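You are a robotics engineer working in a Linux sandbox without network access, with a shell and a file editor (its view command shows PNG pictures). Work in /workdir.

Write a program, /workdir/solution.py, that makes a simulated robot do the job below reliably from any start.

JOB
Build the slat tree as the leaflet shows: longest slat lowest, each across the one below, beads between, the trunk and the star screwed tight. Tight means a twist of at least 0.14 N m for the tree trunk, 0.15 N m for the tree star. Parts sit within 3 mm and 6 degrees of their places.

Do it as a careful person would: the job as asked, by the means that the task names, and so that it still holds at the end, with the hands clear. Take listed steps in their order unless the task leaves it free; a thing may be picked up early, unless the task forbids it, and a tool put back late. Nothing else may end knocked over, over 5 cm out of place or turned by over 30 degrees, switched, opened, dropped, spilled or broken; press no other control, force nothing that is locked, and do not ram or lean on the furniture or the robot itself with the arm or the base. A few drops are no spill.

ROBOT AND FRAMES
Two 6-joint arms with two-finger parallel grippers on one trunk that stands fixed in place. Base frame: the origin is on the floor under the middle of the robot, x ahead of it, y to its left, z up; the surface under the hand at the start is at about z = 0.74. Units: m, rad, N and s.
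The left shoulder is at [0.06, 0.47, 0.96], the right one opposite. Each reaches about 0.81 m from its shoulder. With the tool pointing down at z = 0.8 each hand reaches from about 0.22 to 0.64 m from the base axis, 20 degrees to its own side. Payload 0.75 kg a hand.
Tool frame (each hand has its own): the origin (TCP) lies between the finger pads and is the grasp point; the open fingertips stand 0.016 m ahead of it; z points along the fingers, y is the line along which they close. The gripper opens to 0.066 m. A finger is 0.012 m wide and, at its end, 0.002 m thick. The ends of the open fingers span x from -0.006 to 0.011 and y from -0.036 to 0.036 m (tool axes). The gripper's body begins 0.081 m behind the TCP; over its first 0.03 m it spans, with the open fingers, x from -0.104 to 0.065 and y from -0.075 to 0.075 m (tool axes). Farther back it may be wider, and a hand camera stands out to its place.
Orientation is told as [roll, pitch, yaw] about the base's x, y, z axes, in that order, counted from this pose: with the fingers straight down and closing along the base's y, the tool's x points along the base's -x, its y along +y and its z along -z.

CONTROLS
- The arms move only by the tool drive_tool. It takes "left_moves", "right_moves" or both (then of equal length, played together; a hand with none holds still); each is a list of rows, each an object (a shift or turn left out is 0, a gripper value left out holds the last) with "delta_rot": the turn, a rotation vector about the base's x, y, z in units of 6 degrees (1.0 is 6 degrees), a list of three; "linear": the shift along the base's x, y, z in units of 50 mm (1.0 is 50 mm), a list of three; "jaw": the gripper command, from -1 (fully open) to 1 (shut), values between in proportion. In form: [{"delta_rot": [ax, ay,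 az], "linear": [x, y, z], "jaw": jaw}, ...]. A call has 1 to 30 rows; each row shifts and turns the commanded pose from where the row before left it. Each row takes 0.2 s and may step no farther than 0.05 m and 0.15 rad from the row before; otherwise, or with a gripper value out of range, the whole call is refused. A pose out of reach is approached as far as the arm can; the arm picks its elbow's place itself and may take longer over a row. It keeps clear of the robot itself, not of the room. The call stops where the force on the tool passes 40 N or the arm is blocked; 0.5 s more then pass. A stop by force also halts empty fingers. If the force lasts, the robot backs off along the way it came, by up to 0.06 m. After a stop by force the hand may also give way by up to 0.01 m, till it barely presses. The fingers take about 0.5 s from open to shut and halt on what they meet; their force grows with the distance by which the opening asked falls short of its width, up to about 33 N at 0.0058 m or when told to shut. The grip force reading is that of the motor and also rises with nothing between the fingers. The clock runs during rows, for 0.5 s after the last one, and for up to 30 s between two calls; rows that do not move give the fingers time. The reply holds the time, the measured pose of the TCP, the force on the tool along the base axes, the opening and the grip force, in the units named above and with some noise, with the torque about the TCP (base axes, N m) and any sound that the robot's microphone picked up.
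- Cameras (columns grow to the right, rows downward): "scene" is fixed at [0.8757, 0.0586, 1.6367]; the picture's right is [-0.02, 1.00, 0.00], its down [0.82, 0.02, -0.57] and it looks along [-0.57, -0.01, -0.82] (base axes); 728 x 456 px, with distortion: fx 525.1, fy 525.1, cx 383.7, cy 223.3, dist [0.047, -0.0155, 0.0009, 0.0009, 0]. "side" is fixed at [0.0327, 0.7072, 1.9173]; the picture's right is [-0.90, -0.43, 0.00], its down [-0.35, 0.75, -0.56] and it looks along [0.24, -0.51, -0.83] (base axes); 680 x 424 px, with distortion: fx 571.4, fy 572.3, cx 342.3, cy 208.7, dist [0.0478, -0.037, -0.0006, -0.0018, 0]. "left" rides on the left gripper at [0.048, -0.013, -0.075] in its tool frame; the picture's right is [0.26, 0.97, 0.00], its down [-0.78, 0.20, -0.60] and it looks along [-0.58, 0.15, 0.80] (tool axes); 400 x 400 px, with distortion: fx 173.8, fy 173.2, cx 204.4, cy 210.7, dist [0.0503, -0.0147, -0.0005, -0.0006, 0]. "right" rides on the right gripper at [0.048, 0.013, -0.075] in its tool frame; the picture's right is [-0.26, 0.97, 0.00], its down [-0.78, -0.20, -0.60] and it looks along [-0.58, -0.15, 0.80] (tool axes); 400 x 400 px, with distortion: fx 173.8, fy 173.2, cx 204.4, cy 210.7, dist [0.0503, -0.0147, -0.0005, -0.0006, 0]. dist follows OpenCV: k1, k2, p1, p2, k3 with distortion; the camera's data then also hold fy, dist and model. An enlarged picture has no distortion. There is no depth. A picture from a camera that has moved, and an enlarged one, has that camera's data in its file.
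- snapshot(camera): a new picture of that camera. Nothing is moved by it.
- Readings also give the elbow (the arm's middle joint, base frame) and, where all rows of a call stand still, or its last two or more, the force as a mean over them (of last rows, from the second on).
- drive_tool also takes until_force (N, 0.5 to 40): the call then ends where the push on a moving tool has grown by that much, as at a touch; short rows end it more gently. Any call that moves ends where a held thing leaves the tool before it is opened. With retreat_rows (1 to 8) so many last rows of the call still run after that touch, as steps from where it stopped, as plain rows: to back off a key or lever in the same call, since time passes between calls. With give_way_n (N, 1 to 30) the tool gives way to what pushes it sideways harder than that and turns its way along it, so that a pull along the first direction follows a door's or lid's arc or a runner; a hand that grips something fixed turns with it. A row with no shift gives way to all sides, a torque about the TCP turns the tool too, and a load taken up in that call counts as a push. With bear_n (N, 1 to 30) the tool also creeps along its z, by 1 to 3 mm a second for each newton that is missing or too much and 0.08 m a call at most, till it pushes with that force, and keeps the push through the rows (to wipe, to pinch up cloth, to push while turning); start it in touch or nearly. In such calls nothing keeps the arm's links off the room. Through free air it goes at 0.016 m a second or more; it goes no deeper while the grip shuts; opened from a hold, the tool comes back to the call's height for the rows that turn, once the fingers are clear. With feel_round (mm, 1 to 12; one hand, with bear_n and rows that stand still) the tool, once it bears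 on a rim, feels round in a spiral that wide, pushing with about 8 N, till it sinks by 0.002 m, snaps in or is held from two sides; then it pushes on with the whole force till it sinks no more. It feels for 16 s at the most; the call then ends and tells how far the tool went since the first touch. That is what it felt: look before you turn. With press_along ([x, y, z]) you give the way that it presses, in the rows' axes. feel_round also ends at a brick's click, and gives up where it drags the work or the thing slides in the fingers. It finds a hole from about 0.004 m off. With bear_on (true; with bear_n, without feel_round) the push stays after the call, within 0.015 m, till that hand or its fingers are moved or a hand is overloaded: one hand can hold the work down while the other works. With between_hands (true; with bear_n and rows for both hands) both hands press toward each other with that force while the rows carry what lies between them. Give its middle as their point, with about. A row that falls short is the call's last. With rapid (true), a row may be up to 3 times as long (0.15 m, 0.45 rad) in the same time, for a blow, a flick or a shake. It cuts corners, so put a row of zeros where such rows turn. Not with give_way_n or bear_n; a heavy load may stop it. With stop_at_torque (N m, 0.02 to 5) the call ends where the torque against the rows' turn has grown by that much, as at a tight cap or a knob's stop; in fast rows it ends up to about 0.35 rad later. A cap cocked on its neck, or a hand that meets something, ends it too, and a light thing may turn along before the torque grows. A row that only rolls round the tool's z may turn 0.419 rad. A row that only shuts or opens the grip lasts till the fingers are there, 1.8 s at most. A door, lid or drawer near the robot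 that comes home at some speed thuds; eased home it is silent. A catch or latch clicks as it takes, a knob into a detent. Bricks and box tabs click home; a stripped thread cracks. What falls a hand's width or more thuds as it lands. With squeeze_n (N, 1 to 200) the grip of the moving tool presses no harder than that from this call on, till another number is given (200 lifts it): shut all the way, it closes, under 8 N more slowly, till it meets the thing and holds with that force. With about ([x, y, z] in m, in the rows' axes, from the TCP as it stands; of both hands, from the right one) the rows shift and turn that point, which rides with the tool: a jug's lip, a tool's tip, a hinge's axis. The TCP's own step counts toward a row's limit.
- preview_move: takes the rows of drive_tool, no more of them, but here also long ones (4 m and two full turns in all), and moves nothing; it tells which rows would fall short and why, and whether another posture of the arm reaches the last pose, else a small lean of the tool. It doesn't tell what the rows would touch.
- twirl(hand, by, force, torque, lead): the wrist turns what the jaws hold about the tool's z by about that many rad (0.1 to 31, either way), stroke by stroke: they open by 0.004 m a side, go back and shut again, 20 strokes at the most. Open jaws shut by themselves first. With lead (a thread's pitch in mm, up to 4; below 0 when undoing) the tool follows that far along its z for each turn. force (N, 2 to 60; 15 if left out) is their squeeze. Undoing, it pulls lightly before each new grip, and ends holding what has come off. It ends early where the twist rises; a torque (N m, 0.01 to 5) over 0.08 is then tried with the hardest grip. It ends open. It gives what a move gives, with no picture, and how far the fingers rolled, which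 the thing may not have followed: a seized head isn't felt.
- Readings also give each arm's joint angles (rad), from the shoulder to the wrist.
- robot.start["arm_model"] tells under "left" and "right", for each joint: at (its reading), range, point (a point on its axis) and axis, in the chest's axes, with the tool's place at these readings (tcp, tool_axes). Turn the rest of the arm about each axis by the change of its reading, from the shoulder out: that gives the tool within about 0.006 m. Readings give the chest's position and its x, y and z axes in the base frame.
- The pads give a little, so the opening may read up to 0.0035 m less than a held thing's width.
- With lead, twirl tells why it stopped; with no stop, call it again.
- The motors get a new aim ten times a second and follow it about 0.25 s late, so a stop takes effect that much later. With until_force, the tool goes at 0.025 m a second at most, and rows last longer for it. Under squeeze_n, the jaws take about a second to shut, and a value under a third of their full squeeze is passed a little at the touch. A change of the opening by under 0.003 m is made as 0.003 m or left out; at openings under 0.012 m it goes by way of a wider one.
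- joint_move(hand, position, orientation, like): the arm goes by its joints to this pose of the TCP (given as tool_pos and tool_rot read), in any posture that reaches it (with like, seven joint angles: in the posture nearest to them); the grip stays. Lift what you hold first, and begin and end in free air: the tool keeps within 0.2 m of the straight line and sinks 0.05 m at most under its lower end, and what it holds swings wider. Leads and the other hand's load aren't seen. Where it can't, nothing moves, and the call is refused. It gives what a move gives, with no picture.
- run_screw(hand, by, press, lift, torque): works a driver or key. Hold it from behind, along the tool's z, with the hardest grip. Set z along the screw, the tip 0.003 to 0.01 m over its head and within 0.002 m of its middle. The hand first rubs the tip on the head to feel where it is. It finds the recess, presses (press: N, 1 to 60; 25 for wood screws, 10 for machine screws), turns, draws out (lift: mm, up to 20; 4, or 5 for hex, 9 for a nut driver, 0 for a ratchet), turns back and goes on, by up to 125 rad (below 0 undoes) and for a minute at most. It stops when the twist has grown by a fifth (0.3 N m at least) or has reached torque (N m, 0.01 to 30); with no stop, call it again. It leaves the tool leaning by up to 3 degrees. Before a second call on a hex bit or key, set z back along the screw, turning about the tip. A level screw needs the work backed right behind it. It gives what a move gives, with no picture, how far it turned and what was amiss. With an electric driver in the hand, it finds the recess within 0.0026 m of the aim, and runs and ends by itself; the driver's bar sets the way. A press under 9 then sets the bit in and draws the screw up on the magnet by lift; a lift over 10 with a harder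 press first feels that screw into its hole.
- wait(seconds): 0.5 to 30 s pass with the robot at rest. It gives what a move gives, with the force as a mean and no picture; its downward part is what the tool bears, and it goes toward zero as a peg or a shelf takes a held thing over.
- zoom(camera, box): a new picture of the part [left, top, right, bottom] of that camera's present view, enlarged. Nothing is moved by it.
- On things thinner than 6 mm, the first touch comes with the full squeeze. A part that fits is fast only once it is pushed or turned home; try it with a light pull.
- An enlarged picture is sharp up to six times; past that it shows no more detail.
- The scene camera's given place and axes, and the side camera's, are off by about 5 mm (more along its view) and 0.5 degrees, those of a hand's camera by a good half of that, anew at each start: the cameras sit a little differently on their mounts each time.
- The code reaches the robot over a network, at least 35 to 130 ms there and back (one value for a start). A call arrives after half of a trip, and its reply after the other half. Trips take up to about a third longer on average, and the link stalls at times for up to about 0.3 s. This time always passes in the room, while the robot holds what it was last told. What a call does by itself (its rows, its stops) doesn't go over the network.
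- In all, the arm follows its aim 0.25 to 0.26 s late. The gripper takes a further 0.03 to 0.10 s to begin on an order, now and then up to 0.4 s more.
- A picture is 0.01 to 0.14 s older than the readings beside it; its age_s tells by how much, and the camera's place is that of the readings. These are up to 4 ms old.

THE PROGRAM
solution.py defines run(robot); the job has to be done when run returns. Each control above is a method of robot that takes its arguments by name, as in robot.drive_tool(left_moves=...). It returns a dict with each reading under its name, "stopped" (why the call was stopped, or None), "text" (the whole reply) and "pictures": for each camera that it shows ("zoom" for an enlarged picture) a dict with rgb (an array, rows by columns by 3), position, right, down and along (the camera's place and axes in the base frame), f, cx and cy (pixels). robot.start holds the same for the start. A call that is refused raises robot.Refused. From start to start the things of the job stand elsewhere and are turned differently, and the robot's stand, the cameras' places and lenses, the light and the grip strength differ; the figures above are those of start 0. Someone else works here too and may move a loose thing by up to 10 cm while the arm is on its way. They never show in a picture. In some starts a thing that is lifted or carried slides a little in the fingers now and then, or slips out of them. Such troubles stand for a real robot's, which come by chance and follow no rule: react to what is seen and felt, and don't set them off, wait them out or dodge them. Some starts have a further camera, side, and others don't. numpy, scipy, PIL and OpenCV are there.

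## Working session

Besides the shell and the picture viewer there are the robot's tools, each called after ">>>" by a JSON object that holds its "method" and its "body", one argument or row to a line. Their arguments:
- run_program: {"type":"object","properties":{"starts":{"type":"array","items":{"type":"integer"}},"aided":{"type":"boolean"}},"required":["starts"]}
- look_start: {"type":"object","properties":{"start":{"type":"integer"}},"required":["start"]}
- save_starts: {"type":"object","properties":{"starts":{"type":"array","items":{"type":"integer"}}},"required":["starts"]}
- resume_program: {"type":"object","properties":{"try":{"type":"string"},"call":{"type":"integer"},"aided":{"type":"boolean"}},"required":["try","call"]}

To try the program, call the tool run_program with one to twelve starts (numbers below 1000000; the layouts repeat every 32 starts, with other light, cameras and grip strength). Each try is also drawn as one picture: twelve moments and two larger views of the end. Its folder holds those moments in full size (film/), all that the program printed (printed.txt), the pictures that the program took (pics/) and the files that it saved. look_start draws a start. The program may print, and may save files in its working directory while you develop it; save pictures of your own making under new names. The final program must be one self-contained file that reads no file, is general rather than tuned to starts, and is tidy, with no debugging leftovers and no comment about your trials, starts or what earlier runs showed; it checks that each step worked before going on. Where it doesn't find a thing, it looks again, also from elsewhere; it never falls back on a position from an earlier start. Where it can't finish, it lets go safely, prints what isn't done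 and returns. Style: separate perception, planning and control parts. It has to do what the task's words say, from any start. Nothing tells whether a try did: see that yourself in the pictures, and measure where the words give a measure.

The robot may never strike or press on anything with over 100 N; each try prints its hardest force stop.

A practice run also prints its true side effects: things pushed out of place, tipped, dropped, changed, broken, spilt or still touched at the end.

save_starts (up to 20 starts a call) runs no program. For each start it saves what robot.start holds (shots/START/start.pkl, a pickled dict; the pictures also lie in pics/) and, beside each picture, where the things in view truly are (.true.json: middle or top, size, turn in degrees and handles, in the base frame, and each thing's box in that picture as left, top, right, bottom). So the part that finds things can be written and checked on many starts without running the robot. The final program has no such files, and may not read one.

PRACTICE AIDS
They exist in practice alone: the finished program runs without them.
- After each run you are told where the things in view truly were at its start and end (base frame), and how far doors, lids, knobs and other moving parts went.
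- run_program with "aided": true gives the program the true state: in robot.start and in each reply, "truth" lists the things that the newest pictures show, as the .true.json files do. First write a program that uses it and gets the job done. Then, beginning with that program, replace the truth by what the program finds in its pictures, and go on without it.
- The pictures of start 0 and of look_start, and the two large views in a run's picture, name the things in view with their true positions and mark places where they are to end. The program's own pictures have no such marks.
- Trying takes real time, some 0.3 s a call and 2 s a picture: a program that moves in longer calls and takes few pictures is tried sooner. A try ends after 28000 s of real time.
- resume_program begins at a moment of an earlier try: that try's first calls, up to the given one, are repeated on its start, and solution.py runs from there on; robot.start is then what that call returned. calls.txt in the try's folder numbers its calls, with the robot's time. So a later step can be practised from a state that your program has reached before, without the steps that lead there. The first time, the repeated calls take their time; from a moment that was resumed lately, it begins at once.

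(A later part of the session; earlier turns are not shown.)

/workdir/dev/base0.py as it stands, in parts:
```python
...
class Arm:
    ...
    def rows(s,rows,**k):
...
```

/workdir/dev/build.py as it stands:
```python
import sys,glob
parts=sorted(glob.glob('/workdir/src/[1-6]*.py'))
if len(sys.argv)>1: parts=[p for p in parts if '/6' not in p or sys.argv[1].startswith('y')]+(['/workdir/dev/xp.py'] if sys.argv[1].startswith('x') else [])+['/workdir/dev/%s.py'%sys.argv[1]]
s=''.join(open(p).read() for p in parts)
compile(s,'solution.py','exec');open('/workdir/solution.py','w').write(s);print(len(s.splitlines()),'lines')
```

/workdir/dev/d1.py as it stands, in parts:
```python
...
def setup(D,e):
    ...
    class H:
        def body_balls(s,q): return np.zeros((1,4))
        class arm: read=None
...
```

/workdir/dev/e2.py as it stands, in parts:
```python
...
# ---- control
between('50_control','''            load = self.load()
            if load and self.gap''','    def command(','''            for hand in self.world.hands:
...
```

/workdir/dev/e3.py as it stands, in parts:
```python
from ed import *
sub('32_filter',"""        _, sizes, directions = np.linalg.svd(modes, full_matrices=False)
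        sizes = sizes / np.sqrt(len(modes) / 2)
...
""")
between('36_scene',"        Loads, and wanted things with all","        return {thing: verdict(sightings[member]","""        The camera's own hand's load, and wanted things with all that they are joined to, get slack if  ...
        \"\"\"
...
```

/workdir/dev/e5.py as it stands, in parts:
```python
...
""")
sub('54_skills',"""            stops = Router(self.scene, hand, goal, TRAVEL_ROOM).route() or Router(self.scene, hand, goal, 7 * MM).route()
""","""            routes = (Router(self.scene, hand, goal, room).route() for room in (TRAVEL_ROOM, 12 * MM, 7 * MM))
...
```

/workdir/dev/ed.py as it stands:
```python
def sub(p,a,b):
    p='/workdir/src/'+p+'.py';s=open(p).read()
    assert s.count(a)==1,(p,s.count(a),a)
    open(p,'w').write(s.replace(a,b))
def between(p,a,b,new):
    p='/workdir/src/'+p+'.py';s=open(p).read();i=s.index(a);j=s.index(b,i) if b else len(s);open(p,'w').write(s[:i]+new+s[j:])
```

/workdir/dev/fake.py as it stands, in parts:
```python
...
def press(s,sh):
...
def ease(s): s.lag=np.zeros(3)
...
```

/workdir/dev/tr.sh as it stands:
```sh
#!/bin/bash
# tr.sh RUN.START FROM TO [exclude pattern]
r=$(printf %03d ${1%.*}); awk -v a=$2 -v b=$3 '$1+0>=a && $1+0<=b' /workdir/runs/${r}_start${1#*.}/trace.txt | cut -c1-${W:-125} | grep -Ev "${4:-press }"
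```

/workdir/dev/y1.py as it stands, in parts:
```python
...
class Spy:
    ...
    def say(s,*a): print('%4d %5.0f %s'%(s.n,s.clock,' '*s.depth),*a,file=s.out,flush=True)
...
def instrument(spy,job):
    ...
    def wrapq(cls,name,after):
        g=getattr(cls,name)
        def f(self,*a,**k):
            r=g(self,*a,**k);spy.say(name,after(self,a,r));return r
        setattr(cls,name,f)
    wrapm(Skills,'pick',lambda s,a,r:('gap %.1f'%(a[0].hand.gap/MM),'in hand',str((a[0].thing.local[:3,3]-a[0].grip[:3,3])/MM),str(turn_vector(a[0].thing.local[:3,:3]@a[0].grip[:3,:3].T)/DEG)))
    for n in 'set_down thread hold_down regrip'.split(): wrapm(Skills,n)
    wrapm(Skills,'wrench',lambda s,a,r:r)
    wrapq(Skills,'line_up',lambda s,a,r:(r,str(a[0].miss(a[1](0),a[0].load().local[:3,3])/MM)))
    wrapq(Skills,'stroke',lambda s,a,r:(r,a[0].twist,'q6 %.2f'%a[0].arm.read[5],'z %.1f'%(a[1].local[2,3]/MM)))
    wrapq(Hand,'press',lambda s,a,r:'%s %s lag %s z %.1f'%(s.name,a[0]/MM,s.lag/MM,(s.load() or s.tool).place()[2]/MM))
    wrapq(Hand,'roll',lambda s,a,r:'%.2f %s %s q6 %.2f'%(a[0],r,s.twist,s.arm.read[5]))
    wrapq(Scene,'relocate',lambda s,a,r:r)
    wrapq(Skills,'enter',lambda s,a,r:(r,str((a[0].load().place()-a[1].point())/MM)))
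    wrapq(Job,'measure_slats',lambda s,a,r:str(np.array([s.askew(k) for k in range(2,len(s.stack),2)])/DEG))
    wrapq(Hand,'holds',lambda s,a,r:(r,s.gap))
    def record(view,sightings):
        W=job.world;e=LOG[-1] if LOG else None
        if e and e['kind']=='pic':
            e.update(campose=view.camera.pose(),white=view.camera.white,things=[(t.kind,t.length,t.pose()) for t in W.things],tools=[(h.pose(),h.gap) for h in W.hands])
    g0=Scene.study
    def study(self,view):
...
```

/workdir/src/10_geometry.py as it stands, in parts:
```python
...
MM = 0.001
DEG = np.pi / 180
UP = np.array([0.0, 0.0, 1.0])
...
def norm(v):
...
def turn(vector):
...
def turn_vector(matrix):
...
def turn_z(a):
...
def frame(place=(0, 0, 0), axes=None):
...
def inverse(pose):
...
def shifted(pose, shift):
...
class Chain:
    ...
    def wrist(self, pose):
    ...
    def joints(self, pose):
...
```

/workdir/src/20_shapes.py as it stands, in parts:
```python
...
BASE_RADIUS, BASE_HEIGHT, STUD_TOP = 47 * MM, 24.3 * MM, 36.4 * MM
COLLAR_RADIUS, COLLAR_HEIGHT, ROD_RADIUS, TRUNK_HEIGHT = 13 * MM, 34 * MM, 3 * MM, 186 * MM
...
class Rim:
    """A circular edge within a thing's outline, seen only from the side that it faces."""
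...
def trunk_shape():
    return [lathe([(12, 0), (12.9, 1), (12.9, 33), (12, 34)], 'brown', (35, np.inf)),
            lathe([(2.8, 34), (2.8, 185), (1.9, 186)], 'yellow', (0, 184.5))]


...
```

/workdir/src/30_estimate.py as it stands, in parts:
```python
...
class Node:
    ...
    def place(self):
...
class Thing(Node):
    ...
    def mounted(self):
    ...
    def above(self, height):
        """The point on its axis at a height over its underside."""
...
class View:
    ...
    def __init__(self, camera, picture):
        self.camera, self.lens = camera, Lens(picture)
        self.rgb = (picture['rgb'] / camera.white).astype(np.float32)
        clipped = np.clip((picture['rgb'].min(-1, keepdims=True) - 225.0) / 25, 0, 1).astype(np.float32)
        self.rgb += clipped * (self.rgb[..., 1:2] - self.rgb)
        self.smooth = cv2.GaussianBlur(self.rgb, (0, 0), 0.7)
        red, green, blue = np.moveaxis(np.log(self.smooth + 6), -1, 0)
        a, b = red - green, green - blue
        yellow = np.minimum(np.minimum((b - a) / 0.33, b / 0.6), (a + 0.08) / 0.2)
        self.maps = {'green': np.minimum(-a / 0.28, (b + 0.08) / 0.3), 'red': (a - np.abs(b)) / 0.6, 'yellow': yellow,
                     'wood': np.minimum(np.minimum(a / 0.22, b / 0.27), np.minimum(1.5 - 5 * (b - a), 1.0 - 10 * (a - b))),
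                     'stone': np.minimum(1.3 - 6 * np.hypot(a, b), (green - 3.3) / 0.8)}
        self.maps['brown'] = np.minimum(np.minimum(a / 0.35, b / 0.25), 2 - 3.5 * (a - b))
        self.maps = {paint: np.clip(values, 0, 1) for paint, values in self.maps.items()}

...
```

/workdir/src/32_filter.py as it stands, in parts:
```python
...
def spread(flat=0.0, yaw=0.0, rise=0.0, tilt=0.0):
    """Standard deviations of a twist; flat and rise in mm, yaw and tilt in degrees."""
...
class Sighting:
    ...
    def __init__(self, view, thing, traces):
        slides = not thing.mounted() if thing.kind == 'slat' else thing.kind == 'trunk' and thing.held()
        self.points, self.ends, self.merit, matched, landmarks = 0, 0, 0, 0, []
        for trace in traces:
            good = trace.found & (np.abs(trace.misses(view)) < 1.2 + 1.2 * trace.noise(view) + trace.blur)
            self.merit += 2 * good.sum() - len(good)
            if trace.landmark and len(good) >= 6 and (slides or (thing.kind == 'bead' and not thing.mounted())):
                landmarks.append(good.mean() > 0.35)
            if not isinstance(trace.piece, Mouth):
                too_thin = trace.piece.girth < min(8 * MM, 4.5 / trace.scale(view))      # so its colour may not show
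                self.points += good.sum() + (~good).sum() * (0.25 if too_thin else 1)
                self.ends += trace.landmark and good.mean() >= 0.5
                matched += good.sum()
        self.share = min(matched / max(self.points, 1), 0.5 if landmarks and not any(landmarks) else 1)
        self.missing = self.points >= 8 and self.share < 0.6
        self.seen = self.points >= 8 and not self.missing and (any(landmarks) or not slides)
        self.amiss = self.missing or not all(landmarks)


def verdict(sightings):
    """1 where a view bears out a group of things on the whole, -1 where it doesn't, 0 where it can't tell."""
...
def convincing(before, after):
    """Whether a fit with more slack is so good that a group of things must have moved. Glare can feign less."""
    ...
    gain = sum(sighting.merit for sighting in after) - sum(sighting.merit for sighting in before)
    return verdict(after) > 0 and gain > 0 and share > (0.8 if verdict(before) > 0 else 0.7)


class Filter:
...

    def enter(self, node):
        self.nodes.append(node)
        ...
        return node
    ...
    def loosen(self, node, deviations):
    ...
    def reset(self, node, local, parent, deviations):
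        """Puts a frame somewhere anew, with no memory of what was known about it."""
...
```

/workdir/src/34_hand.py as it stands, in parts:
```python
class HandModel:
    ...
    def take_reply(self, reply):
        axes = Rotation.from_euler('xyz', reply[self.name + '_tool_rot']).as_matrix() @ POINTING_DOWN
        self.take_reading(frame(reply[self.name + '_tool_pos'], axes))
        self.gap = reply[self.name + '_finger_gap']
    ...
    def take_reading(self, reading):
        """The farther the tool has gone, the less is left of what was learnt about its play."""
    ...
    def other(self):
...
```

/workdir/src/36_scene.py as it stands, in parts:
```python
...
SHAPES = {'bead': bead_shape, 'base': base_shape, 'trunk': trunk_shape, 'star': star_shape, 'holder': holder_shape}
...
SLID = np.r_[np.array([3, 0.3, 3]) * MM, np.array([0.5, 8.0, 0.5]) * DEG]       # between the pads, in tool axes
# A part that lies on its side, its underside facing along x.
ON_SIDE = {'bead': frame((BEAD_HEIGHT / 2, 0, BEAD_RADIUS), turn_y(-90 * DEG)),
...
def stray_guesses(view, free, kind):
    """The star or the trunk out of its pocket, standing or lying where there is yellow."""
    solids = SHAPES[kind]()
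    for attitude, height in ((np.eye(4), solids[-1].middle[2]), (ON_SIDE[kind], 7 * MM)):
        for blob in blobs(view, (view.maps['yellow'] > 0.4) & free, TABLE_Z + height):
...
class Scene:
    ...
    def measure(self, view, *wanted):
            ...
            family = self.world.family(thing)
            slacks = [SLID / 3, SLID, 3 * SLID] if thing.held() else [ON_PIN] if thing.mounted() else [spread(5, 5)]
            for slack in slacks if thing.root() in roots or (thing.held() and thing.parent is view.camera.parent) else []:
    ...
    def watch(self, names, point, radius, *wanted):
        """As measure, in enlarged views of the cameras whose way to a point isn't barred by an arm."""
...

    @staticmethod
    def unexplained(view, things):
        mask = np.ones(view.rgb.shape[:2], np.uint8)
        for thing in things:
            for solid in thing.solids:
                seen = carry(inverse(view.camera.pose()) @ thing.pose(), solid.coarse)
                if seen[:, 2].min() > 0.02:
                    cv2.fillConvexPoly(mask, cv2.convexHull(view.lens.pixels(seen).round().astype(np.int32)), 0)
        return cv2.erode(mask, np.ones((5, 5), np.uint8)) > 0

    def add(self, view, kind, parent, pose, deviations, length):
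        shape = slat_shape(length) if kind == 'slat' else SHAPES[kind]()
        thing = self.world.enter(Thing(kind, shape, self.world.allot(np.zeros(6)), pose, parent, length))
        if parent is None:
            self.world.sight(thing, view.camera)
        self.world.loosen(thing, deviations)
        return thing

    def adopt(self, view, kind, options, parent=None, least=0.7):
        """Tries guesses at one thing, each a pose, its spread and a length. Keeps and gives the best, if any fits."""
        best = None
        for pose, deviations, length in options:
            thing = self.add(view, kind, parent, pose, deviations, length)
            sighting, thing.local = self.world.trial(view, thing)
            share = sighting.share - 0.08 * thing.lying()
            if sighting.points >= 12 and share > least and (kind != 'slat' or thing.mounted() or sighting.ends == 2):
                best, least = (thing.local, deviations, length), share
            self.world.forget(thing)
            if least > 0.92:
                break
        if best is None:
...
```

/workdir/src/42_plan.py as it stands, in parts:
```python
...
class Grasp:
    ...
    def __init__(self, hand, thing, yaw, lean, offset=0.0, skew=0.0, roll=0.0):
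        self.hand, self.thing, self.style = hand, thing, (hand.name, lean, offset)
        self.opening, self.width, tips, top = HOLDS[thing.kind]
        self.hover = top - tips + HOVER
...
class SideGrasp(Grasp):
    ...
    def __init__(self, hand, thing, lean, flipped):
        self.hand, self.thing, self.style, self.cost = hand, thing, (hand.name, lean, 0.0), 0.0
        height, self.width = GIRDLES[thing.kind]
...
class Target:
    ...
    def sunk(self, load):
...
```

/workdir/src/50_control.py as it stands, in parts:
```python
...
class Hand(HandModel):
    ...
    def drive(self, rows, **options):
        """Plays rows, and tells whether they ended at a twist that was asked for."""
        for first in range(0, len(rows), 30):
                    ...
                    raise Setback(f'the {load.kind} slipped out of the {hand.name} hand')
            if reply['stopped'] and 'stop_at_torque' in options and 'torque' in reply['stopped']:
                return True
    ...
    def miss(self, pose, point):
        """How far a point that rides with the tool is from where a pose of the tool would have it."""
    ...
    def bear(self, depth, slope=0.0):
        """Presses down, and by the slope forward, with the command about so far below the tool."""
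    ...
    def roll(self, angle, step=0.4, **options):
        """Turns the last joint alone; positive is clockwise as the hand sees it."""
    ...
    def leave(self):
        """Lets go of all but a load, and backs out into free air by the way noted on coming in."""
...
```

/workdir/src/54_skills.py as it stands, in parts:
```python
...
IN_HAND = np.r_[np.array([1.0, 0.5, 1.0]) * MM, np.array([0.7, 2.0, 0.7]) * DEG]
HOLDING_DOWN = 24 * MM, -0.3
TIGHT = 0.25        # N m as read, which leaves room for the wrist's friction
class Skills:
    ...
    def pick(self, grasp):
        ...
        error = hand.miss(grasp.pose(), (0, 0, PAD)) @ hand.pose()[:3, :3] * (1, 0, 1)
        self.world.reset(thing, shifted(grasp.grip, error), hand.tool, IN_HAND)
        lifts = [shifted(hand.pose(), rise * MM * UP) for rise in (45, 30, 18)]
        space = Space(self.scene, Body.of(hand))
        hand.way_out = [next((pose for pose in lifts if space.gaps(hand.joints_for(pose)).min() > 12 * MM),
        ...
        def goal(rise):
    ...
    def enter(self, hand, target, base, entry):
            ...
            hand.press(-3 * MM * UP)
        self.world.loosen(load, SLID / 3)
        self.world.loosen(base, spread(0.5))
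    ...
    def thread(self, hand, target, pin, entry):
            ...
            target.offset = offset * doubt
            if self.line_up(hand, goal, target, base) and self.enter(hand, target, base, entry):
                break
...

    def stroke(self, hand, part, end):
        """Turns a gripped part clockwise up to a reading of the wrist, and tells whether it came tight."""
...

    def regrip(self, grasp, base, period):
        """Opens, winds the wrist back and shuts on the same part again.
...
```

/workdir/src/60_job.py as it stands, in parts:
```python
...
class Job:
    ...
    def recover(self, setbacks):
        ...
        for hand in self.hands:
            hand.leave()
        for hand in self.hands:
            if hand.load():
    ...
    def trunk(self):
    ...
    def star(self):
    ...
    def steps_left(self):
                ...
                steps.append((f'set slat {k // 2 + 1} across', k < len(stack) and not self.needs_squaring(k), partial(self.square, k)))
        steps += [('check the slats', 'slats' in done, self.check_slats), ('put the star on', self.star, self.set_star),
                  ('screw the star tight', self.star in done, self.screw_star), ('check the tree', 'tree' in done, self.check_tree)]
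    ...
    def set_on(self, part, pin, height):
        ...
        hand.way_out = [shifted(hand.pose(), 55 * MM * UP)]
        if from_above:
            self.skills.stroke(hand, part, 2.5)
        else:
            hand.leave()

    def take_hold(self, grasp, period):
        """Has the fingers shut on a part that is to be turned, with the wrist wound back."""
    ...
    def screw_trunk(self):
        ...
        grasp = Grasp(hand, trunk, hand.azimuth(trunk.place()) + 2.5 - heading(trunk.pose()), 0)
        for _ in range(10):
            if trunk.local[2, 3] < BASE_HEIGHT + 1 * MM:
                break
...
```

```bash
cd /workdir/dev; cat > /tmp/e1.py <<'EOF'
from ed import *
sub('30_estimate',"np.minimum(np.minimum(a / 0.35, b / 0.25), 2 - 3.5 * (a - b))","np.minimum(np.minimum(a / 0.18, b / 0.08), 2 - 3.5 * (a - b))")
sub('20_shapes',"""'brown', (35, np.inf)),
""","""'brown', (35, np.inf)), Rim(12.9 * MM, 33 * MM, 'brown'),
""")
sub('36_scene',"    solids = SHAPES[kind]()\n","    solids = [piece for piece in SHAPES[kind]() if isinstance(piece, Solid)]\n")
sub('32_filter',"""        self.missing = self.points >= 8 and self.share < 0.6
        self.seen = self.points >= 8 and not self.missing and (any(landmarks) or not slides)""",
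"""        self.missing = self.points >= (20 if thing.mounted() else 8) and self.share < 0.6
        self.seen = self.points >= 8 and self.share >= 0.6 and (any(landmarks) or not slides)""")
sub('32_filter',"verdict(after) > 0 and gain > 0 and","verdict(after) > 0 and gain > 11 and")
between('54_skills',"    def enter(self","        self.world.loosen(load, SLID / 3)",'''    def enter(self, hand, goal, target, base, entry):
        """Presses a load gently on its pin, and tells whether it is seen to be over it by the entry."""
        load = hand.load()
        for _ in range(12):
            if target.sunk(load) < entry + 2 * MM and hand.lag[2] > -11 * MM:
                astray = hand.miss(goal(0), load.local[:3, 3]) * (1, 1, 0) * (target.sunk(load) < entry)
                hand.press(astray - max(0.5 * MM, 3.5 * MM - 1.5 * norm(astray)) * UP)
''')
sub('54_skills',"self.enter(hand, target, base, entry)","self.enter(hand, goal, target, base, entry)")
between('54_skills',"    def stroke(self","    def regrip(",'''    @staticmethod
    def spin(hand, end):
        """Turns the trunk clockwise by its rod, up to a reading of the wrist. Tells whether it resisted.

        The thin rod then rolls out of the pads, as it would under a push.
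        """
        hand.bear(0)
        start = hand.arm.read[5]
        for reading in np.linspace(start, end, 5)[1:]:
            if hand.roll(reading - hand.arm.read[5], 0.11, stop_at_torque=0.2) or hand.gap < 0.5 * ROD_RADIUS:
                return True
        return False

    @staticmethod
    def stroke(hand, star, end):
        """Presses on the star and turns it clockwise, up to a reading of the wrist. Tells whether it came tight."""
        before, tight = hand.arm.read[5], False
        for _ in range(4):
            if tight or hand.arm.read[5] > end - 0.15:
                break
            hand.bear(10 * MM)
            if hand.roll(end - hand.arm.read[5], 0.11, stop_at_torque=0.2) or hand.twist > 0.13:
                hand.other().bear(*HOLDING_DOWN)
                hand.bear(10 * MM)
                tight = any(hand.roll(0.04) or hand.twist >= TIGHT for _ in range(8))
        hand.ease()
        star.local = star.local @ frame(axes=turn_z(before - hand.arm.read[5]))
        return tight

''')
sub('50_control','''        """Plays rows, and tells whether they ended at a twist that was asked for."""''','''        """Plays rows. With a stop on torque, tells whether they ended there or twisted a part out of the fingers."""''')
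sub('50_control',"'stop_at_torque' in options and 'torque' in reply['stopped']:","'stop_at_torque' in options and ('torque' in reply['stopped'] or self.gap < 2 * MM):")
sub('60_job','''        if from_above:
            self.skills.stroke(hand, part, 2.5)
        else:
            hand.leave()''','''        if not from_above:
            hand.leave()
        elif part.kind == 'trunk':
            self.skills.spin(hand, 2.5)
        else:
            self.skills.stroke(hand, part, 2.5)''')
between('60_job',"        for _ in range(10):\n            if trunk.local","        hand.leave()\n        stance, stroke",'''        resisted = False
        for _ in range(10):
            self.world.loosen(trunk, spread(0.1, 0, 1))
            self.scene.watch([self.left.name], trunk.above(COLLAR_HEIGHT / 2), 40 * MM, self.base)
            if trunk.local[2, 3] < BASE_HEIGHT + (5 if resisted else 0.7) * MM:
                break
            self.take_hold(grasp, 5.1)
            grasp.opening, resisted = 18 * MM, self.skills.spin(hand, 2.55)
''')
sub('60_job',"        steps += [('check the slats', 'slats' in done, self.check_slats), ('put the star on', self.star, self.set_star),",
"        steps += [('check the slats', 'slats' in done or self.setbacks['check the slats'] > 2, self.check_slats),\n                  ('put the star on', self.star, self.set_star),")
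between('34_hand',"        self.take_reading(frame(","    def body_balls",'''        reading = frame(reply[self.name + '_tool_pos'], axes)
        if self.reading is not None:
            self.fade_play(inverse(self.reading) @ reading)
        self.reading, self.arm.read, self.gap = reading, self.chain.joints(reading), reply[self.name + '_finger_gap']
        for side, finger in zip((-1, 1), self.fingers):
            finger.local = frame((0, side * self.gap / 2, 0))

    def fade_play(self, step):
        """The farther the tool has gone, the less is left of what was learnt about its play."""
        way = max(0.0, norm(step[:3, 3]) + 0.15 * norm(turn_vector(step[:3, :3])) - 0.7 * MM)
        kept, columns, play = np.exp(-way / 0.12), self.tool.columns, self.tool.local
        self.tool.local = frame(kept * play[:3, 3], turn(kept * turn_vector(play[:3, :3])))
        self.world.covariance[columns] *= kept
        self.world.covariance[:, columns] *= kept
        self.world.loosen(self.tool, self.PLAY * np.sqrt(1 - kept ** 2))

''')
s=open('y1.py').read()
s=s.replace("str((a[0].load().place()-a[1].point())/MM)","str((a[0].load().place()-a[2].point())/MM)")
s=s.replace("""    wrapq(Skills,'stroke',lambda s,a,r:(r,a[0].twist,'q6 %.2f'%a[0].arm.read[5],'z %.1f'%(a[1].local[2,3]/MM)))
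""","""    def wraps(name,after):
        g=getattr(Skills,name)
        def f(*a):
            r=g(*a);spy.say(name,after(a,r));return r
        setattr(Skills,name,staticmethod(f))
    wraps('stroke',lambda a,r:(r,a[0].twist,'q6 %.2f'%a[0].arm.read[5],'z %.1f'%(a[1].local[2,3]/MM)))
    wraps('spin',lambda a,r:(r,a[0].twist,'gap %.1f'%(a[0].gap/MM),'z %.1f'%(job.trunk.local[2,3]/MM)))
""")
open('y1.py','w').write(s)
EOF
python /tmp/e1.py 2>&1 || PYTHONPATH=. python /tmp/e1.py; ./tr.sh 25.50 470 600 "press " | head -90
```

```text
Traceback (most recent call last):
  File "/tmp/e1.py", line 1, in <module>
    from ed import *
ModuleNotFoundError: No module named 'ed'
 470   795    . lez 0.0mm 0.0deg be8 tr9 0.1s
 471   797    line_up (True, '[-0.1 -0.1 -4.6]')
 475   802    . riz 0.1mm 0.0deg ho9 ba9 sl9 sl9 be9 tr9 0.2s
 476   802    . lez 0.1mm 0.0deg be9 tr9 0.1s
 476   802    enter (True, '[-0.8 -0.8 -9.3]')
 485   822   . lez 0.6mm 0.2deg ba9 sl9 sl9 be9 be9 be9 be7 tr9 0.2s
 486   822   . ri 0.7mm 0.0deg ho9 ba8 sl9? sl9 sl9 SL0 be9 be9 be9 st9 tr9 0.5s
 486   822  add_layer
 487   828   pick G(left slat140 lean-15 off0 c1.70)
 490   832    . le 0.6mm 0.2deg sl9 sl9 be9 0.2s
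 492   834    . le 0.2mm 0.1deg sl8 sl9 be9 0.1s
 496   840    holds (False, 0.007)
 496   840    SETBACK the fingers missed the slat
 496   840  recover 1
 498   843   look_again
 500   851    locate_tree
 502   851     . scz 0.4mm 0.0deg ho9 ba9 sl9 sl9 SL0 be9 be9 be9 be9 st9 tr9 0.5s
 502   851    inspect_top
 507   851    . sc 0.1mm 0.0deg ho9 ba9 sl9 sl9 sl8 sl9 sl9 SL0 be8 be9 be9 be9 st9 tr9 0.7s
 507   851    . si 0.1mm 0.0deg ho9 ba7 sl9 sl9? sl9 sl9 sl9 SL0 be9 be9 be9 be9 st8 tr9 sl9? 0.6s
 508   851    . scz 0.1mm 0.0deg ho7 ba8 sl9 sl9 be9 be9 be9 be9 st9 tr9 0.3s
 509   851    . scz 0.1mm 0.0deg ho6 ba9 sl9 sl9 sl9 sl9 sl9 be9 be9 st9 sl9 0.3s
 510   851    . scz 0.0mm 0.0deg ho8 ba8 sl8 sl9 be9 be9 st9 tr9 0.3s
 511   851    . scz 0.0mm 0.0deg ho8 sl9 sl9 sl9 sl9 0.2s
 511   851    = holder(3,4) base(3,4) slat115(3,3) slat65(3,3) slat165(3,3) slat190(3,3) slat90(3,3) bead(3,4) bead(3,4) bead
 511   851  add_layer
 512   862   pick G(left slat140 lean-25 off0 c2.10)
 515   866    . le 0.2mm 0.3deg sl7 be9 sl9 0.1s
 517   868    . le 0.1mm 0.1deg sl6 be9 sl9 0.1s
 521   874    holds (True, 0.023)
 523   876    . le 0.3mm 0.1deg sl8 be9 sl8! 0.2s
 523   876      again sl9!(106)
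 523   876      again sl9!(107)
 523   876      again sl9!(107)
 524   876    . lez 0.0mm 0.0deg sl9! 0.1s
 524   876      again sl9!(-1)
 524   876      again sl9!(0)
 524   876      again sl9!(-6)
 524   876    = ('gap 23.0', 'in hand', '[-2.5  0.   2.1]', '[-0.   2.5  0.7]')
 524   876   thread left trunk 0.005
 527   885    . le 0.6mm 0.3deg ho9 ba9 sl9 sl8 be8 be9 tr8 sl9! 0.3s
 527   885      again sl8!(66)
 527   885      again sl8!(60)
 527   885      again sl8!(61)
 528   885    . lez 0.9mm 0.2deg ba9 sl9 sl9 be9 tr8 SL5 0.4s
 528   885      again sl9!(-7)
 528   885      again sl9!(-6)
 528   885      again sl9!(-1)
 531   891    . riz 0.3mm 0.1deg sl7 sl9 sl9 sl9 tr9 SL2 0.3s
 532   891    . scz 0.1mm 0.0deg sl9 sl9 be9 be9 be9 tr9 SL4 0.4s
 533   891    . siz 0.1mm 0.0deg ho9 ba9 sl9 sl9 be9 be9 tr9 SL5 0.4s
 534   891    . lez 0.4mm 0.1deg ba9 sl9 SL5 0.3s
 534   891      again sl9!(8)
 534   891      again sl9!(17)
 534   891      again sl9!(13)
 536   894    . riz 0.2mm 0.0deg tr9 SL5 0.2s
 541   901    line_up (True, '[-0.3  1.1 -2.5]')
 545   905    . lez 0.3mm 0.1deg ho9 ba9 sl9 sl9 be9 be9 sl9! 0.2s
 545   905      again sl9!(29)
 545   905      again sl9!(28)
 545   905      again sl9!(26)
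 546   905    . riz 0.1mm 0.0deg sl7 sl8 sl9 sl9 tr9 SL3 0.3s
 546   905    enter (np.False_, '[-0.7  0.9  1. ]')
 550   912    . riz 0.0mm 0.0deg sl7 sl9 sl9 sl9 tr9 SL3 0.3s
 551   912    . scz 0.0mm 0.0deg sl9 sl9 be9 be9 tr9 SL5 0.3s
 552   912    . siz 0.2mm 0.0deg ho9 ba7 sl9 sl9 be9 be9 tr9 sl6 0.2s
 553   912    . lez 0.1mm 0.1deg ba9 sl9 SL5 0.3s
 553   912      again SL5(2)
 553   912      again SL5(10)
 553   912      again sl9!(18)
 555   915    . riz 0.1mm 0.0deg tr9 SL4 0.2s
 556   917    line_up (True, '[ 0.6  0.3 -4.5]')
 561   923    . lez 0.3mm 0.1deg ho9 ba9 sl8 sl9 be9 be9 SL0 0.4s
 561   923      again SL0(-58)
 561   923      again sl6(28)
 561   923      again sl8(54)
 562   923    . riz 0.0mm 0.0deg sl6 sl8 sl9 sl9 tr9 sl7! 0.2s
 562   923    enter (np.False_, '[ 1.1 -5.  -1. ]')
 566   933    . riz 0.1mm 0.0deg sl7 sl9 sl9 sl9 tr9 sl9 0.2s
 567   933    . scz 0.3mm 0.0deg sl8 sl8 be9 be9 tr9 sl9 0.2s
 568   933    . siz 0.3mm 0.0deg ho9 ba9 sl9 sl8 be9 tr9 sl7 0.2s
 569   933    . lez 0.3mm 0.3deg ho9 BE3 sl9 0.3s
 571   936    . riz 0.1mm 0.0deg tr9 sl8? 0.1s
 574   940    line_up (True, '[ 1.   0.5 -2.2]')
 579   945    . lez 0.1mm 0.3deg ho9 be9 st8 sl9 0.3s
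 580   945    . riz 0.0mm 0.0deg sl7 sl8 sl9 sl9 tr9 sl9 0.2s
 580   945    enter (np.False_, '[-1.9 -2.9  0.1]')
 584   952    . riz 0.1mm 0.0deg sl7 sl9 sl9 sl9 tr9 sl8 0.2s
 585   952    . scz 0.1mm 0.0deg sl9 sl9 be9 be9 tr9 sl9 0.2s
 586   952    . siz 0.1mm 0.0deg ho9 ba9 sl9 sl8 be9 tr9 sl7 0.2s
```

```bash
cd /workdir/dev; python build.py y1; python many.py 3 25.50:490,492,517,523,524,528 ; python cmp.py 25.50 486 562 slat140 | cut -c1-130 | head -24; ./tr.sh 25.50 586 680 "press | \. " | head -40
```

```text
2674 lines
486 ri  slat140 [240. 316. 745.] err [ 2.2 -4.9 -0.4] t0/0 y-89/92
490 le  slat140 [240. 316. 745.] err [ 2.2 -4.5 -0.5] t0/0 y-89/92
492 le  slat140 [240. 316. 745.] err [ 2.2 -4.5 -0.5] t0/0 y-89/92
502 si  slat140 [232. 316. 745.] err [-5.9 -4.5 -0.5] t0/0 y-89/92
507 si  slat140 [232. 316. 745.] err [ 3.1 -4.4 -0.4] t0/0 y-89/92
508 sc  slat140 [232. 316. 745.] err [ 3.1 -4.4 -0.4] t0/0 y-89/92
509 sc  slat140 [232. 316. 745.] err [ 3.1 -4.6 -0.4] t0/0 y-89/92
510 sc  slat140 [232. 316. 745.] err [ 3.1 -4.6 -0.4] t0/0 y-89/92
511 sc  slat140 [232. 316. 745.] err [ 3.2 -4.5 -0.4] t0/0 y-89/92
515 le  slat140 [232. 316. 745.] err [ 3.2 -4.5 -0.4] t0/0 y-89/92
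517 le  slat140 [232. 316. 745.] err [ 3.2 -4.5 -0.4] t0/0 y-89/92
523 le  slat140 [231. 312. 793.] err [ 2.6 -1.8 -1.4] t1/12 y-76/-75
524 le  slat140 [231. 312. 793.] err [ 2.7 -2.3 -1.3] t1/12 y-76/-75
527 le  slat140 [291. -43. 985.] err [ 0.6 -5.1 -1.8] t11/1 y142/142
528 le  slat140 [291. -43. 986.] err [-1.4 -3.7 -3.1] t11/1 y142/142
531 ri  slat140 [315. -35. 961.] err [-1.6 -1.9 -3.8] t11/1 y141/142
532 sc  slat140 [315. -35. 961.] err [-1.5 -2.  -3.7] t11/1 y141/142
533 si  slat140 [315. -35. 960.] err [-1.4 -1.9 -4.6] t11/1 y141/142
534 le  slat140 [315. -35. 960.] err [-1.2 -3.5 -1.4] t11/1 y141/142
536 ri  slat140 [316. -34. 962.] err [-1.5 -1.7 -1.6] t11/1 y141/142
545 le  slat140 [316. -36. 957.] err [-0.9 -3.6 -0.8] t11/1 y141/141
546 ri  slat140 [316. -36. 957.] err [-0.9 -3.6 -0.8] t11/1 y141/141
550 ri  slat140 [317. -34. 968.] err [-0.9 -2.  -1.9] t10/0 y142/142
551 sc  slat140 [317. -34. 968.] err [-0.9 -2.2 -1.9] t10/0 y142/142
 590   956    line_up (True, '[-0.3  0.3 -4.4]')
 596   962    enter (np.False_, '[ 3.  -3.9  0.1]')
 597   964    SETBACK the slat does not go over its pin
 597   964  recover 2
 598   968   put_aside left
 598   968    SETBACK there is no place to lay the slat down
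 598   968  recover 3
 598   968   put_aside left
 598   968   look_again
 599   973    locate_tree
 601   973    inspect_top
 607   973    = holder(3,4) base(3,4) slat115(3,3) slat65(3,3) slat165(3,3) slat190(3,3) slat90(3,3) bead(3,4) bead(3,4) bead
 607   973  add_layer
 607   973   thread left trunk 0.005
 610   983      again sl7(47)
 611   983      again sl8(74)
 623   996    line_up (False, '[-0.1  1.6 -3.5]')
 634  1006    line_up (False, '[-0.   1.4 -3.3]')
 640  1011      again sl9!(78)
 640  1011      again sl9(86)
 645  1018    line_up (True, '[ 0.   0.5 -1.8]')
 650  1022    enter (True, '[-0.8  1.8 -9.9]')
 659  1039  add_layer
 660  1045   pick G(right bead lean0 off0 c0.00)
 669  1058    holds (True, 0.0194)
 672  1060    = ('gap 19.4', 'in hand', '[ 0.3 -0.  -0.2]', '[ 0.3 -0.6  0. ]')
 672  1060   thread right trunk 0.005
 674  1066      again tr6(9) sl9(59) sl9(78) sl9(55)
 675  1066      again sl9(44)
```

View /workdir/dev/a.png

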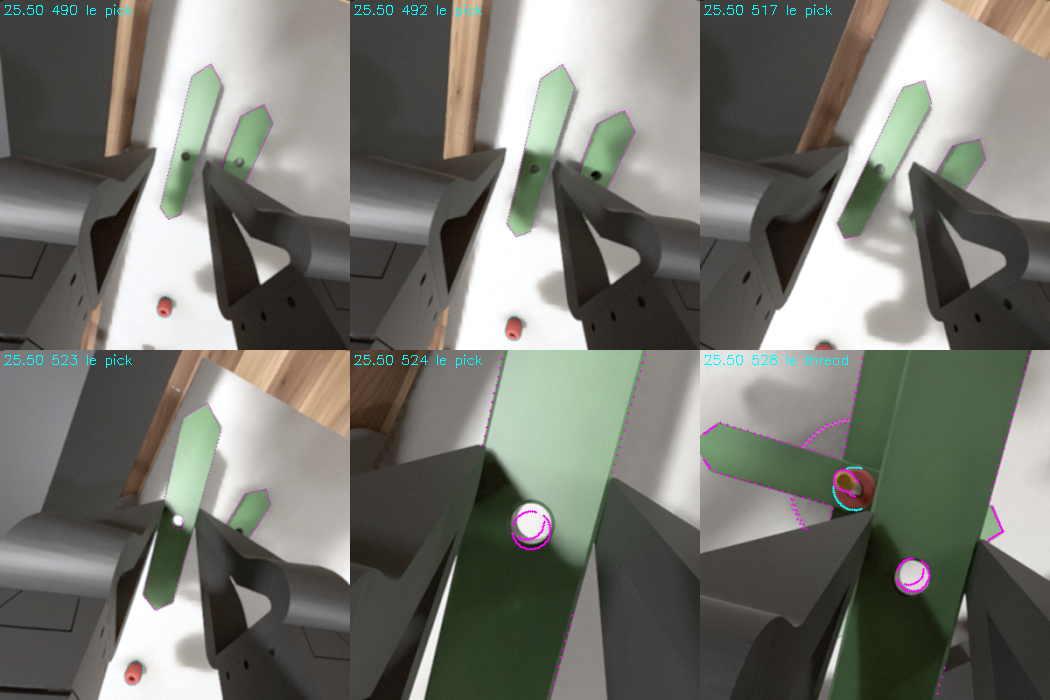

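```bash
cd /workdir/runs; for d in 02[1-5]*; do awk -v d=$d '/pick G\(.*(slat|star)/{c=$NF; sub(/c/,"",c); sub(/\)/,"",c); if(c+0>0.72){print d,$0; n=1} else n=0} n&&/holds|in hand|SETBACK/{print "    ",$0} /thread|set_down/{n=0}' $d/trace.txt; done | cut -c1-130; cd ../dev; ./tr.sh 25.45 0 45 "press " | cut -c1-200 | tail -22; cat fall.sh; sed -n 1,60p fake.py | cut -c1-170
```

```text
022_start33  504   860   pick G(right slat140 lean25 off0 c0.95)
      513   873    holds (True, 0.0231)
      516   875    = ('gap 23.1', 'in hand', '[-0.6  0.2  0.6]', '[ 0.6 -0.4  0.3]')
022_start35  319   536   pick G(left slat165 lean35 off0 c0.83)
      328   550    holds (True, 0.0229)
      331   552    = ('gap 22.9', 'in hand', '[0.4 0.6 0. ]', '[-0.1  0.2 -1. ]')
022_start37  449   792   pick G(left slat165 lean50 off0 c0.96)
      459   812    holds (True, 0.0231)
      462   814    = ('gap 23.1', 'in hand', '[ 1.7  0.7 -1. ]', '[ 0.8 -0.6  0.2]')
022_start38  471   752   pick G(left slat140 lean15 off-20 c1.94)
      480   764    holds (True, 0.0238)
      483   766    = ('gap 23.2', 'in hand', '[ 3.8 -0.1  3. ]', '[-1.   1.  -0.8]')
022_start39  281   494   pick G(left slat165 lean43 off0 c1.63)
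      292   510    holds (True, 0.0228)
      295   512    = ('gap 22.8', 'in hand', '[ 5.3  0.6 -0.2]', '[0.1 0.8 0.1]')
022_start41  323   559   pick G(left slat190 lean35 off-38 c0.76)
      332   574    holds (True, 0.0227)
      335   576    = ('gap 22.7', 'in hand', '[-2.1 -0.5  0.4]', '[-0.2 -0.4 -0.5]')
022_start41  958  1491   pick G(right star lean0 off0 c2.09)
      967  1507    holds (True, 0.0113)
      970  1509    = ('gap 11.3', 'in hand', '[-0.4 -0.5  0.8]', '[ 0.4 -0.3 -0.1]')
022_start42  959  1505   pick G(right star lean0 off0 c2.72)
      968  1522    holds (True, 0.0115)
      971  1524    = ('gap 11.5', 'in hand', '[ 0.9 -0.4  1. ]', '[ 0.5 -2.  -0.4]')
024_start37  458   796   pick G(left slat140 lean-35 off0 c0.83)
      467   809    holds (True, 0.0231)
      470   811    = ('gap 23.1', 'in hand', '[ 3.6  0.2 -0.8]', '[-0.5  3.2 -1. ]')
024_start39  267   477   pick G(left slat165 lean43 off0 c1.63)
      278   494    holds (True, 0.0232)
      281   496    = ('gap 22.8', 'in hand', '[2.9 0.2 0.4]', '[-0.3  0.4  0.4]')
024_start39  445   750   pick G(left slat115 lean-35 off0 c1.56)
      456   768    holds (True, 0.0232)
      459   770    = ('gap 22.8', 'in hand', '[ 3.5 -0.2  1.2]', '[-1.2  1.2  1.2]')
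024_start40  375   646   pick G(right slat140 lean15 off0 c0.86)
      384   660    holds (True, 0.023)
      387   662    = ('gap 23.0', 'in hand', '[ 1.5 -0.3  3. ]', '[ 0.5 -0.2  0.4]')
024_start42  384   712   pick G(left slat165 lean50 off-20 c1.20)
      393   728    holds (True, 0.023)
      396   730    = ('gap 23.0', 'in hand', '[ 1.5  0.3 -0.1]', '[-0.7  0.7 -0.7]')
024_start42  745  1240   pick G(right slat115 lean25 off0 c0.74)
      755  1260    holds (True, 0.023)
      758  1263    = ('gap 23.0', 'in hand', '[-1.2 -0.1  0.8]', '[ 0.5 -0.9  1.1]')
024_start42  944  1536   pick G(right star lean0 off0 c2.72)
      953  1553    holds (True, 0.0125)
      956  1555    = ('gap 11.8', 'in hand', '[ 0.9 -0.1 -2.1]', '[-0.3 -2.5  0.4]')
024_start44  687  1047   pick G(right star lean0 off0 c2.09)
      696  1061    holds (True, 0.0112)
      699  1063    = ('gap 11.0', 'in hand', '[-0.4  0.3 -0.2]', '[-1.2  0.5  0.2]')
025_start46  379   658   pick G(right slat140 lean0 off-20 c1.39)
      389   676    holds (True, 0.023)
      392   678    = ('gap 23.0', 'in hand', '[0.4 0.2 1.6]', '[-0.1 -0.2  0.3]')
025_start49  431   716   pick G(left slat140 lean-35 off0 c0.83)
      441   733    holds (True, 0.0227)
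      444   735    = ('gap 22.7', 'in hand', '[ 4.2 -0.2  1.6]', '[-0.7  4.  -0.3]')
025_start50  487   828   pick G(left slat140 lean-15 off0 c1.70)
      496   840    holds (False, 0.007)
      496   840    SETBACK the fingers missed the slat
025_start50  512   862   pick G(left slat140 lean-25 off0 c2.10)
      521   874    holds (True, 0.023)
      524   876    = ('gap 23.0', 'in hand', '[-2.5  0.   2.1]', '[-0.   2.5  0.7]')
025_start50  947  1460   pick G(right star lean0 off0 c2.09)
      957  1478    holds (True, 0.0116)
      960  1479    = ('gap 11.1', 'in hand', '[1.6 0.  1.6]', '[ 0.3  0.2 -0.1]')
025_start51  476   815   pick G(left slat140 lean35 off0 c0.83)
      486   830    holds (True, 0.023)
      489   832    = ('gap 23.0', 'in hand', '[-1.  -0.1 -0.3]', '[0.6 0.6 0.9]')
025_start52  673  1110   pick G(left slat140 lean25 off0 c0.74)
      683  1129    holds (True, 0.023)
      686  1131    = ('gap 23.0', 'in hand', '[ 3.8  0.3 -2.2]', '[0.1 0.2 1.1]')
025_start53  419   749   pick G(left slat140 lean-35 off0 c0.83)
      429   766    holds (True, 0.0227)
      432   768    = ('gap 22.7', 'in hand', '[5.1 1.1 1. ]', '[-0.4  2.1  0.2]')
025_start54  495   861   pick G(left slat140 lean15 off0 c1.70)
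      505   881    holds (True, 0.0238)
      508   883    = ('gap 23.4', 'in hand', '[ 2.3 -1.2  3.6]', '[-0.4  0.8  1.1]')
025_start56  405   722   pick G(left slat165 lean43 off0 c0.90)
      416   738    holds (True, 0.0229)
      419   741    = ('gap 22.9', 'in hand', '[ 1.9 -0.4 -1.3]', '[-0.8 -0.1 -1.1]')
025_start57  331   599   pick G(left slat165 lean43 off-38 c1.35)
      337   607    SETBACK the slat is not where it was
025_start57  353   630   pick G(left slat165 lean43 off-38 c1.35)
      357   638    SETBACK the slat is not where it was
025_start57  372   660   pick G(left slat165 lean43 off-38 c1.35)
      378   670    SETBACK the slat is not where it was
025_start57  394   693   pick G(left slat165 lean43 off-38 c1.35)
      398   700    SETBACK the slat is not where it was
025_start57  413   722   pick G(left slat165 lean43 off-38 c1.35)
      417   730    SETBACK the slat is not where it was
025_start57  432   751   pick G(left slat165 lean50 off-38 c1.42)
      436   759    SETBACK the slat is not where it was
025_start57  451   780   pick G(left slat165 lean43 off-38 c1.35)
      455   788    SETBACK the slat is not where it was
025_start58  264   475   pick G(left slat165 lean35 off-38 c1.29)
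      273   490    holds (True, 0.0231)
      276   492    = ('gap 23.1', 'in hand', '[ 0.1  1.3 -0.8]', '[-0.5 -0.6 -1.5]')
025_start58  645  1035   pick G(left slat65 lean-35 off0 c1.56)
      656  1054    holds (True, 0.0231)
      659  1056    = ('gap 23.1', 'in hand', '[ 1.6 -0.6 -2.8]', '[ 0.  -0.9 -0.3]')
025_start58  723  1147   pick G(right star lean50 off0 c1.17)
      733  1164    holds (True, 0.0112)
      736  1166    = ('gap 11.2', 'in hand', '[-1.5 -0.   0.5]', '[-0.3 -1.3  0.1]')
025_start60  333   619   pick G(left slat165 lean43 off0 c0.90)
      342   633    holds (True, 0.0228)
      345   635    = ('gap 22.8', 'in hand', '[-1.3  0.6 -0.2]', '[-0.5  0.  -0.2]')
  17    30   . le 1.3mm 0.2deg ho9 ba9 sl9 sl9 sl9 be9 be9 tr9 0.2s
  21    40   . ri 4.6mm 2.5deg ho9 BE3 be9 be9 be9 st9 0.4s
  23    44   . ri 2.5mm 0.3deg BE0 be9 be9 be9 be9 0.2s
  25    47   . ri 5.4mm 0.4deg ho9 ba9 sl9? sl9 sl9? be9 be9 be9 be9 tr8 be9 0.4s
  27    51   . ri 1.8mm 0.3deg ho9 ba9 sl9 sl9 sl9 BE2 be9 be9 be9 be9 0.5s
  28    56   = holder(3,4) base(3,4) slat165(3,4) slat115(3,4) slat65(3,3) slat190(3,3) slat90(3,4) slat140(3,4) bead(1,3) be
  28    56  place_base
  28    56   SETBACK the bead is out of reach
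  28    56  recover 1
  28    56   look_again
  30    56    . sc 0.5mm 0.0deg ho9 ba9 sl9 sl9 sl9 sl9 sl9 sl9 be9 be9 be9 be9 st9 tr9 0.3s
  30    56    . si 0.5mm 0.0deg ho9 ba9 sl9 sl9 sl9 sl9 sl9 sl9 be9 be9 be9 st8 tr9 0.3s
  31    56    . scz 0.9mm 0.0deg ho7 ba9 sl9 BE2 be9 be9 be9 be9 st9 tr9 0.5s
  32    56    . scz 0.4mm 0.0deg ho9 ba9 sl9 sl9 sl9 sl9 sl9 be9 be9 tr9 be9 0.3s
  33    56    . scz 0.2mm 0.0deg ho7 ba9 sl9 sl9 sl9 sl9? be9 be9 be9 st9 tr9 be9 0.3s
  34    56    . scz 0.2mm 0.0deg ho7 ba9 sl9 sl9 sl9 sl9 sl9 sl9 be9 tr9 be9 0.3s
  34    56    = holder(3,4) base(3,4) slat165(3,4) slat115(3,4) slat65(3,3) slat190(3,3) slat90(3,4) slat140(3,4) bead(3,4) b
  34    56  place_base
  35    63   pick G(right bead lean0 off0 c0.00)
  38    68    . ri 1.6mm 0.1deg ho9 ba9 sl9 be9 be9 st8 0.2s
  40    70    . ri 0.3mm 0.0deg ho9 ba9 sl9 be9 be9 st6 be9 0.3s
  44    76    holds (True, 0.0198)
export OMP_NUM_THREADS=1; (python fake.py $(seq -s, 0 15) > f1.txt 2>&1 &  python fake.py $(seq -s, 16 31) > f2.txt 2>&1; wait); cat f1.txt f2.txt | grep -v "^The tree\|^Not done" | uniq > f.txt
"""Kinematic stand-in: belief = truth, for checking the planning on all layouts."""
from lib import *
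from lay import truth
import time
class Fake:
    class Refused(Exception): pass
    def __init__(s,n):
        s.start=pickle.load(open(f'../shots/{n}/start.pkl','rb'));s.clock=0;s.state=dict(s.start);s.job=None;s.calls=0;s.tw=0
    def drive_tool(s,**k):
        name=[a for a in k if a.endswith('_moves')][0][:-6];h=[h for h in s.job.hands if h.name==name][0];s.calls+=1
        pose=h.reading.copy();rows=k[name+'_moves'];s.clock+=.2*len(rows)+.7;st=s.state
        for r in rows:
            assert norm(r.get('linear',[0]*3))<=1 and norm(r.get('delta_rot',[0]*3))*6*DEG<=.419
            pose=frame(pose[:3,3]+50*MM*np.array(r.get('linear',[0]*3)),turn(6*DEG*np.array(r.get('delta_rot',[0]*3)))@pose[:3,:3])
            if 'jaw' in r: st[name+'_finger_gap']=max((1-r['jaw'])/2*FULL_GAP,getattr(h,'want',0) if r['jaw']==1 else 0)
        st[name+'_tool_pos']=pose[:3,3];st[name+'_tool_rot']=Rotation.from_matrix(pose[:3,:3]@POINTING_DOWN).as_euler('xyz');st['stopped']=None
        if len(rows)>1 and rows[0].get('delta_rot') and 'linear' not in rows[0]: s.tw+=1
        st[name+'_ft_torque']=[0,0,.3 if s.tw%14 in(12,13) or rows[0].get('delta_rot')==[0,0,-.25] else 0]
        return st
Hand.SAG=Hand.DRAG=np.zeros(6)
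_h=Hand.holds
def holds(s,w): s.want=w;return _h(s,w)
Hand.holds=holds
_p=Hand.press
def press(s,sh):
    if s.opening==0 or (s.load() and s.load().kind in('trunk','star') and s.load().place()[2]>.755 and getattr(s,'n',0)%2): s.lag=s.lag+sh;s.n=0
    else: _p(s,sh)
Hand.press=press
def ease(s): s.lag=np.zeros(3)
Hand.ease=ease
_st=Skills.stroke
def stroke(s,h,p,per):
    r=_st(s,h,p,per);p.local[2,3]=max(p.local[2,3]-.002,BASE_HEIGHT if p.kind=='trunk' else .17);return r and p.kind=='star'
Skills.stroke=stroke
PIC=[0]
def pic(s,*a): PIC[0]+=1;return True
Scene.snapshot=Scene.close_up=Scene.view=pic
Scene.take_stock=Scene.note_clutter=lambda s,v:None
Scene.measure=lambda s,v,*w:dict.fromkeys(s.world.things,1)
Scene.watch=lambda s,*w:dict.fromkeys(s.world.things,1)
Scene.adopt=lambda s,*a,**k:None
OUT=[]
def spy(cls,name,fmt):
    f=getattr(cls,name)
    def g(s,*a,**k):
        r=f(s,*a,**k);t=fmt(s,r,*a)
        if t: OUT.append(t)
        return r
    setattr(cls,name,g)
spy(Skills,'pick',lambda s,r,g:'%s%s%s%d%s%s'%(g.thing.kind[:2]*(not g.thing.length),'%d'%(g.thing.length*1000) if g.thing.length else '',g.hand.name[0].upper(),round(g.s
spy(Skills,'set_down',lambda s,r,h,t:'(%.2f,%.2f)'%tuple(t.point()[:2]))
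spy(Skills,'carry_over',lambda s,r,h,t,*a:'f%d'%((t.depth-r[1])/MM) if t.depth-r[1]>.05 else '')
spy(Job,'collar_plan',lambda s,r:'col[%d %d %d]'%(wrap(r[1][0]-r[0][0].other().azimuth(s.base.place()))/DEG,r[1][1]/DEG,r[1][2]/DEG))
spy(Skills,'hold_down',lambda s,r,h,b,y,l:'hold[%s %d %d]'%(h.name[0],(y-h.azimuth(b.place()))/DEG,l/DEG))
spy(Router,'route',lambda s,r:('' if r and len(r)<4 else 'VIA%s'%(r and len(r)))+('STRAIN' if strain(s.ends[1])==np.inf else ''))
def att(j,name,step):
    try: step();return True
    except Setback as e: OUT.append('[[%s: %s]]'%(name,e));j.setbacks[name]+=3;return False
def play(n):
    r=Fake(n);r.job=j=Job(r);from_truth(j.world,truth(n));OUT.clear();PIC[0]=0
```

```bash
cd /workdir/dev; cat > /tmp/e2.py <<'EOF'
from ed import *
sub('42_plan',"        self.hand, self.thing, self.style = hand, thing, (hand.name, lean, offset)\n","        self.hand, self.thing, self.style, self.roll = hand, thing, (hand.name, lean, offset), roll\n")
sub('42_plan',"self.hand, self.thing, self.style, self.cost = hand, thing, (hand.name, lean, 0.0), 0.0","self.hand, self.thing, self.style, self.roll, self.cost = hand, thing, (hand.name, lean, 0.0), 0.0, 0.0")
sub('54_skills',"        self.world.reset(thing, shifted(grasp.grip, error), hand.tool, IN_HAND)\n","""        self.world.reset(thing, shifted(grasp.grip, error), hand.tool, IN_HAND)
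        self.world.loosen(thing, np.array([0, 0, 0, 0.4, 0, 0.25]) * grasp.roll)      # the pads may hold it by its edges
""")
sub('36_scene',"# A part that lies on its side","WRENCHED = np.r_[np.array([9, 1, 9]) * MM, np.array([4, 24, 3]) * DEG]\n# A part that lies on its side")
sub('36_scene',"[SLID / 3, SLID, 3 * SLID]","[SLID / 3, SLID, WRENCHED]")
s=open('fake.py').read()
i=s.index('_st=Skills.stroke');j=s.index('PIC=[0]')
s=s[:i]+'''_sp=Skills.spin
def spin(h,e):
    _sp(h,e);p=[t for t in h.world.things if t.kind=='trunk'][0];p.local[2,3]=max(p.local[2,3]-.002,BASE_HEIGHT);return False
Skills.spin=staticmethod(spin)
_st=Skills.stroke
def stroke(h,p,per):
    r=_st(h,p,per);p.local[2,3]=max(p.local[2,3]-.002,.17);return r
Skills.stroke=staticmethod(stroke)
'''+s[j:]
open('fake.py','w').write(s)
EOF
PYTHONPATH=. python /tmp/e2.py; python build.py y1; timeout 500 python fake.py 3,18 | cut -c1-400
```

```text
2676 lines
The tree is built.
3 12s beR0 (0.27,0.05) beR0 (0.31,0.03) beR0 (0.49,-0.17) baL25 (0.35,-0.10) trR25 hold[l -32 56] col[63 56 36] 190L43 beR15 165L50~ beR0 140L43 beR15 115L50 beR0~ 90L43 beR15 65L50 stR0 hold[l -12 56]
The tree is built.
18 10s beL-15 (0.27,0.12) beR0 (0.39,-0.18) beR-25 (0.27,-0.18) baL0 (0.32,-0.03) trR25 hold[l -20 56] col[63 56 36] 190L25 beR15 165L-35 beR0 140L15~ beR0 115L-35 beL15 90L15 beR0~ 65L-35 stR0~ hold[l -23 56]
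```

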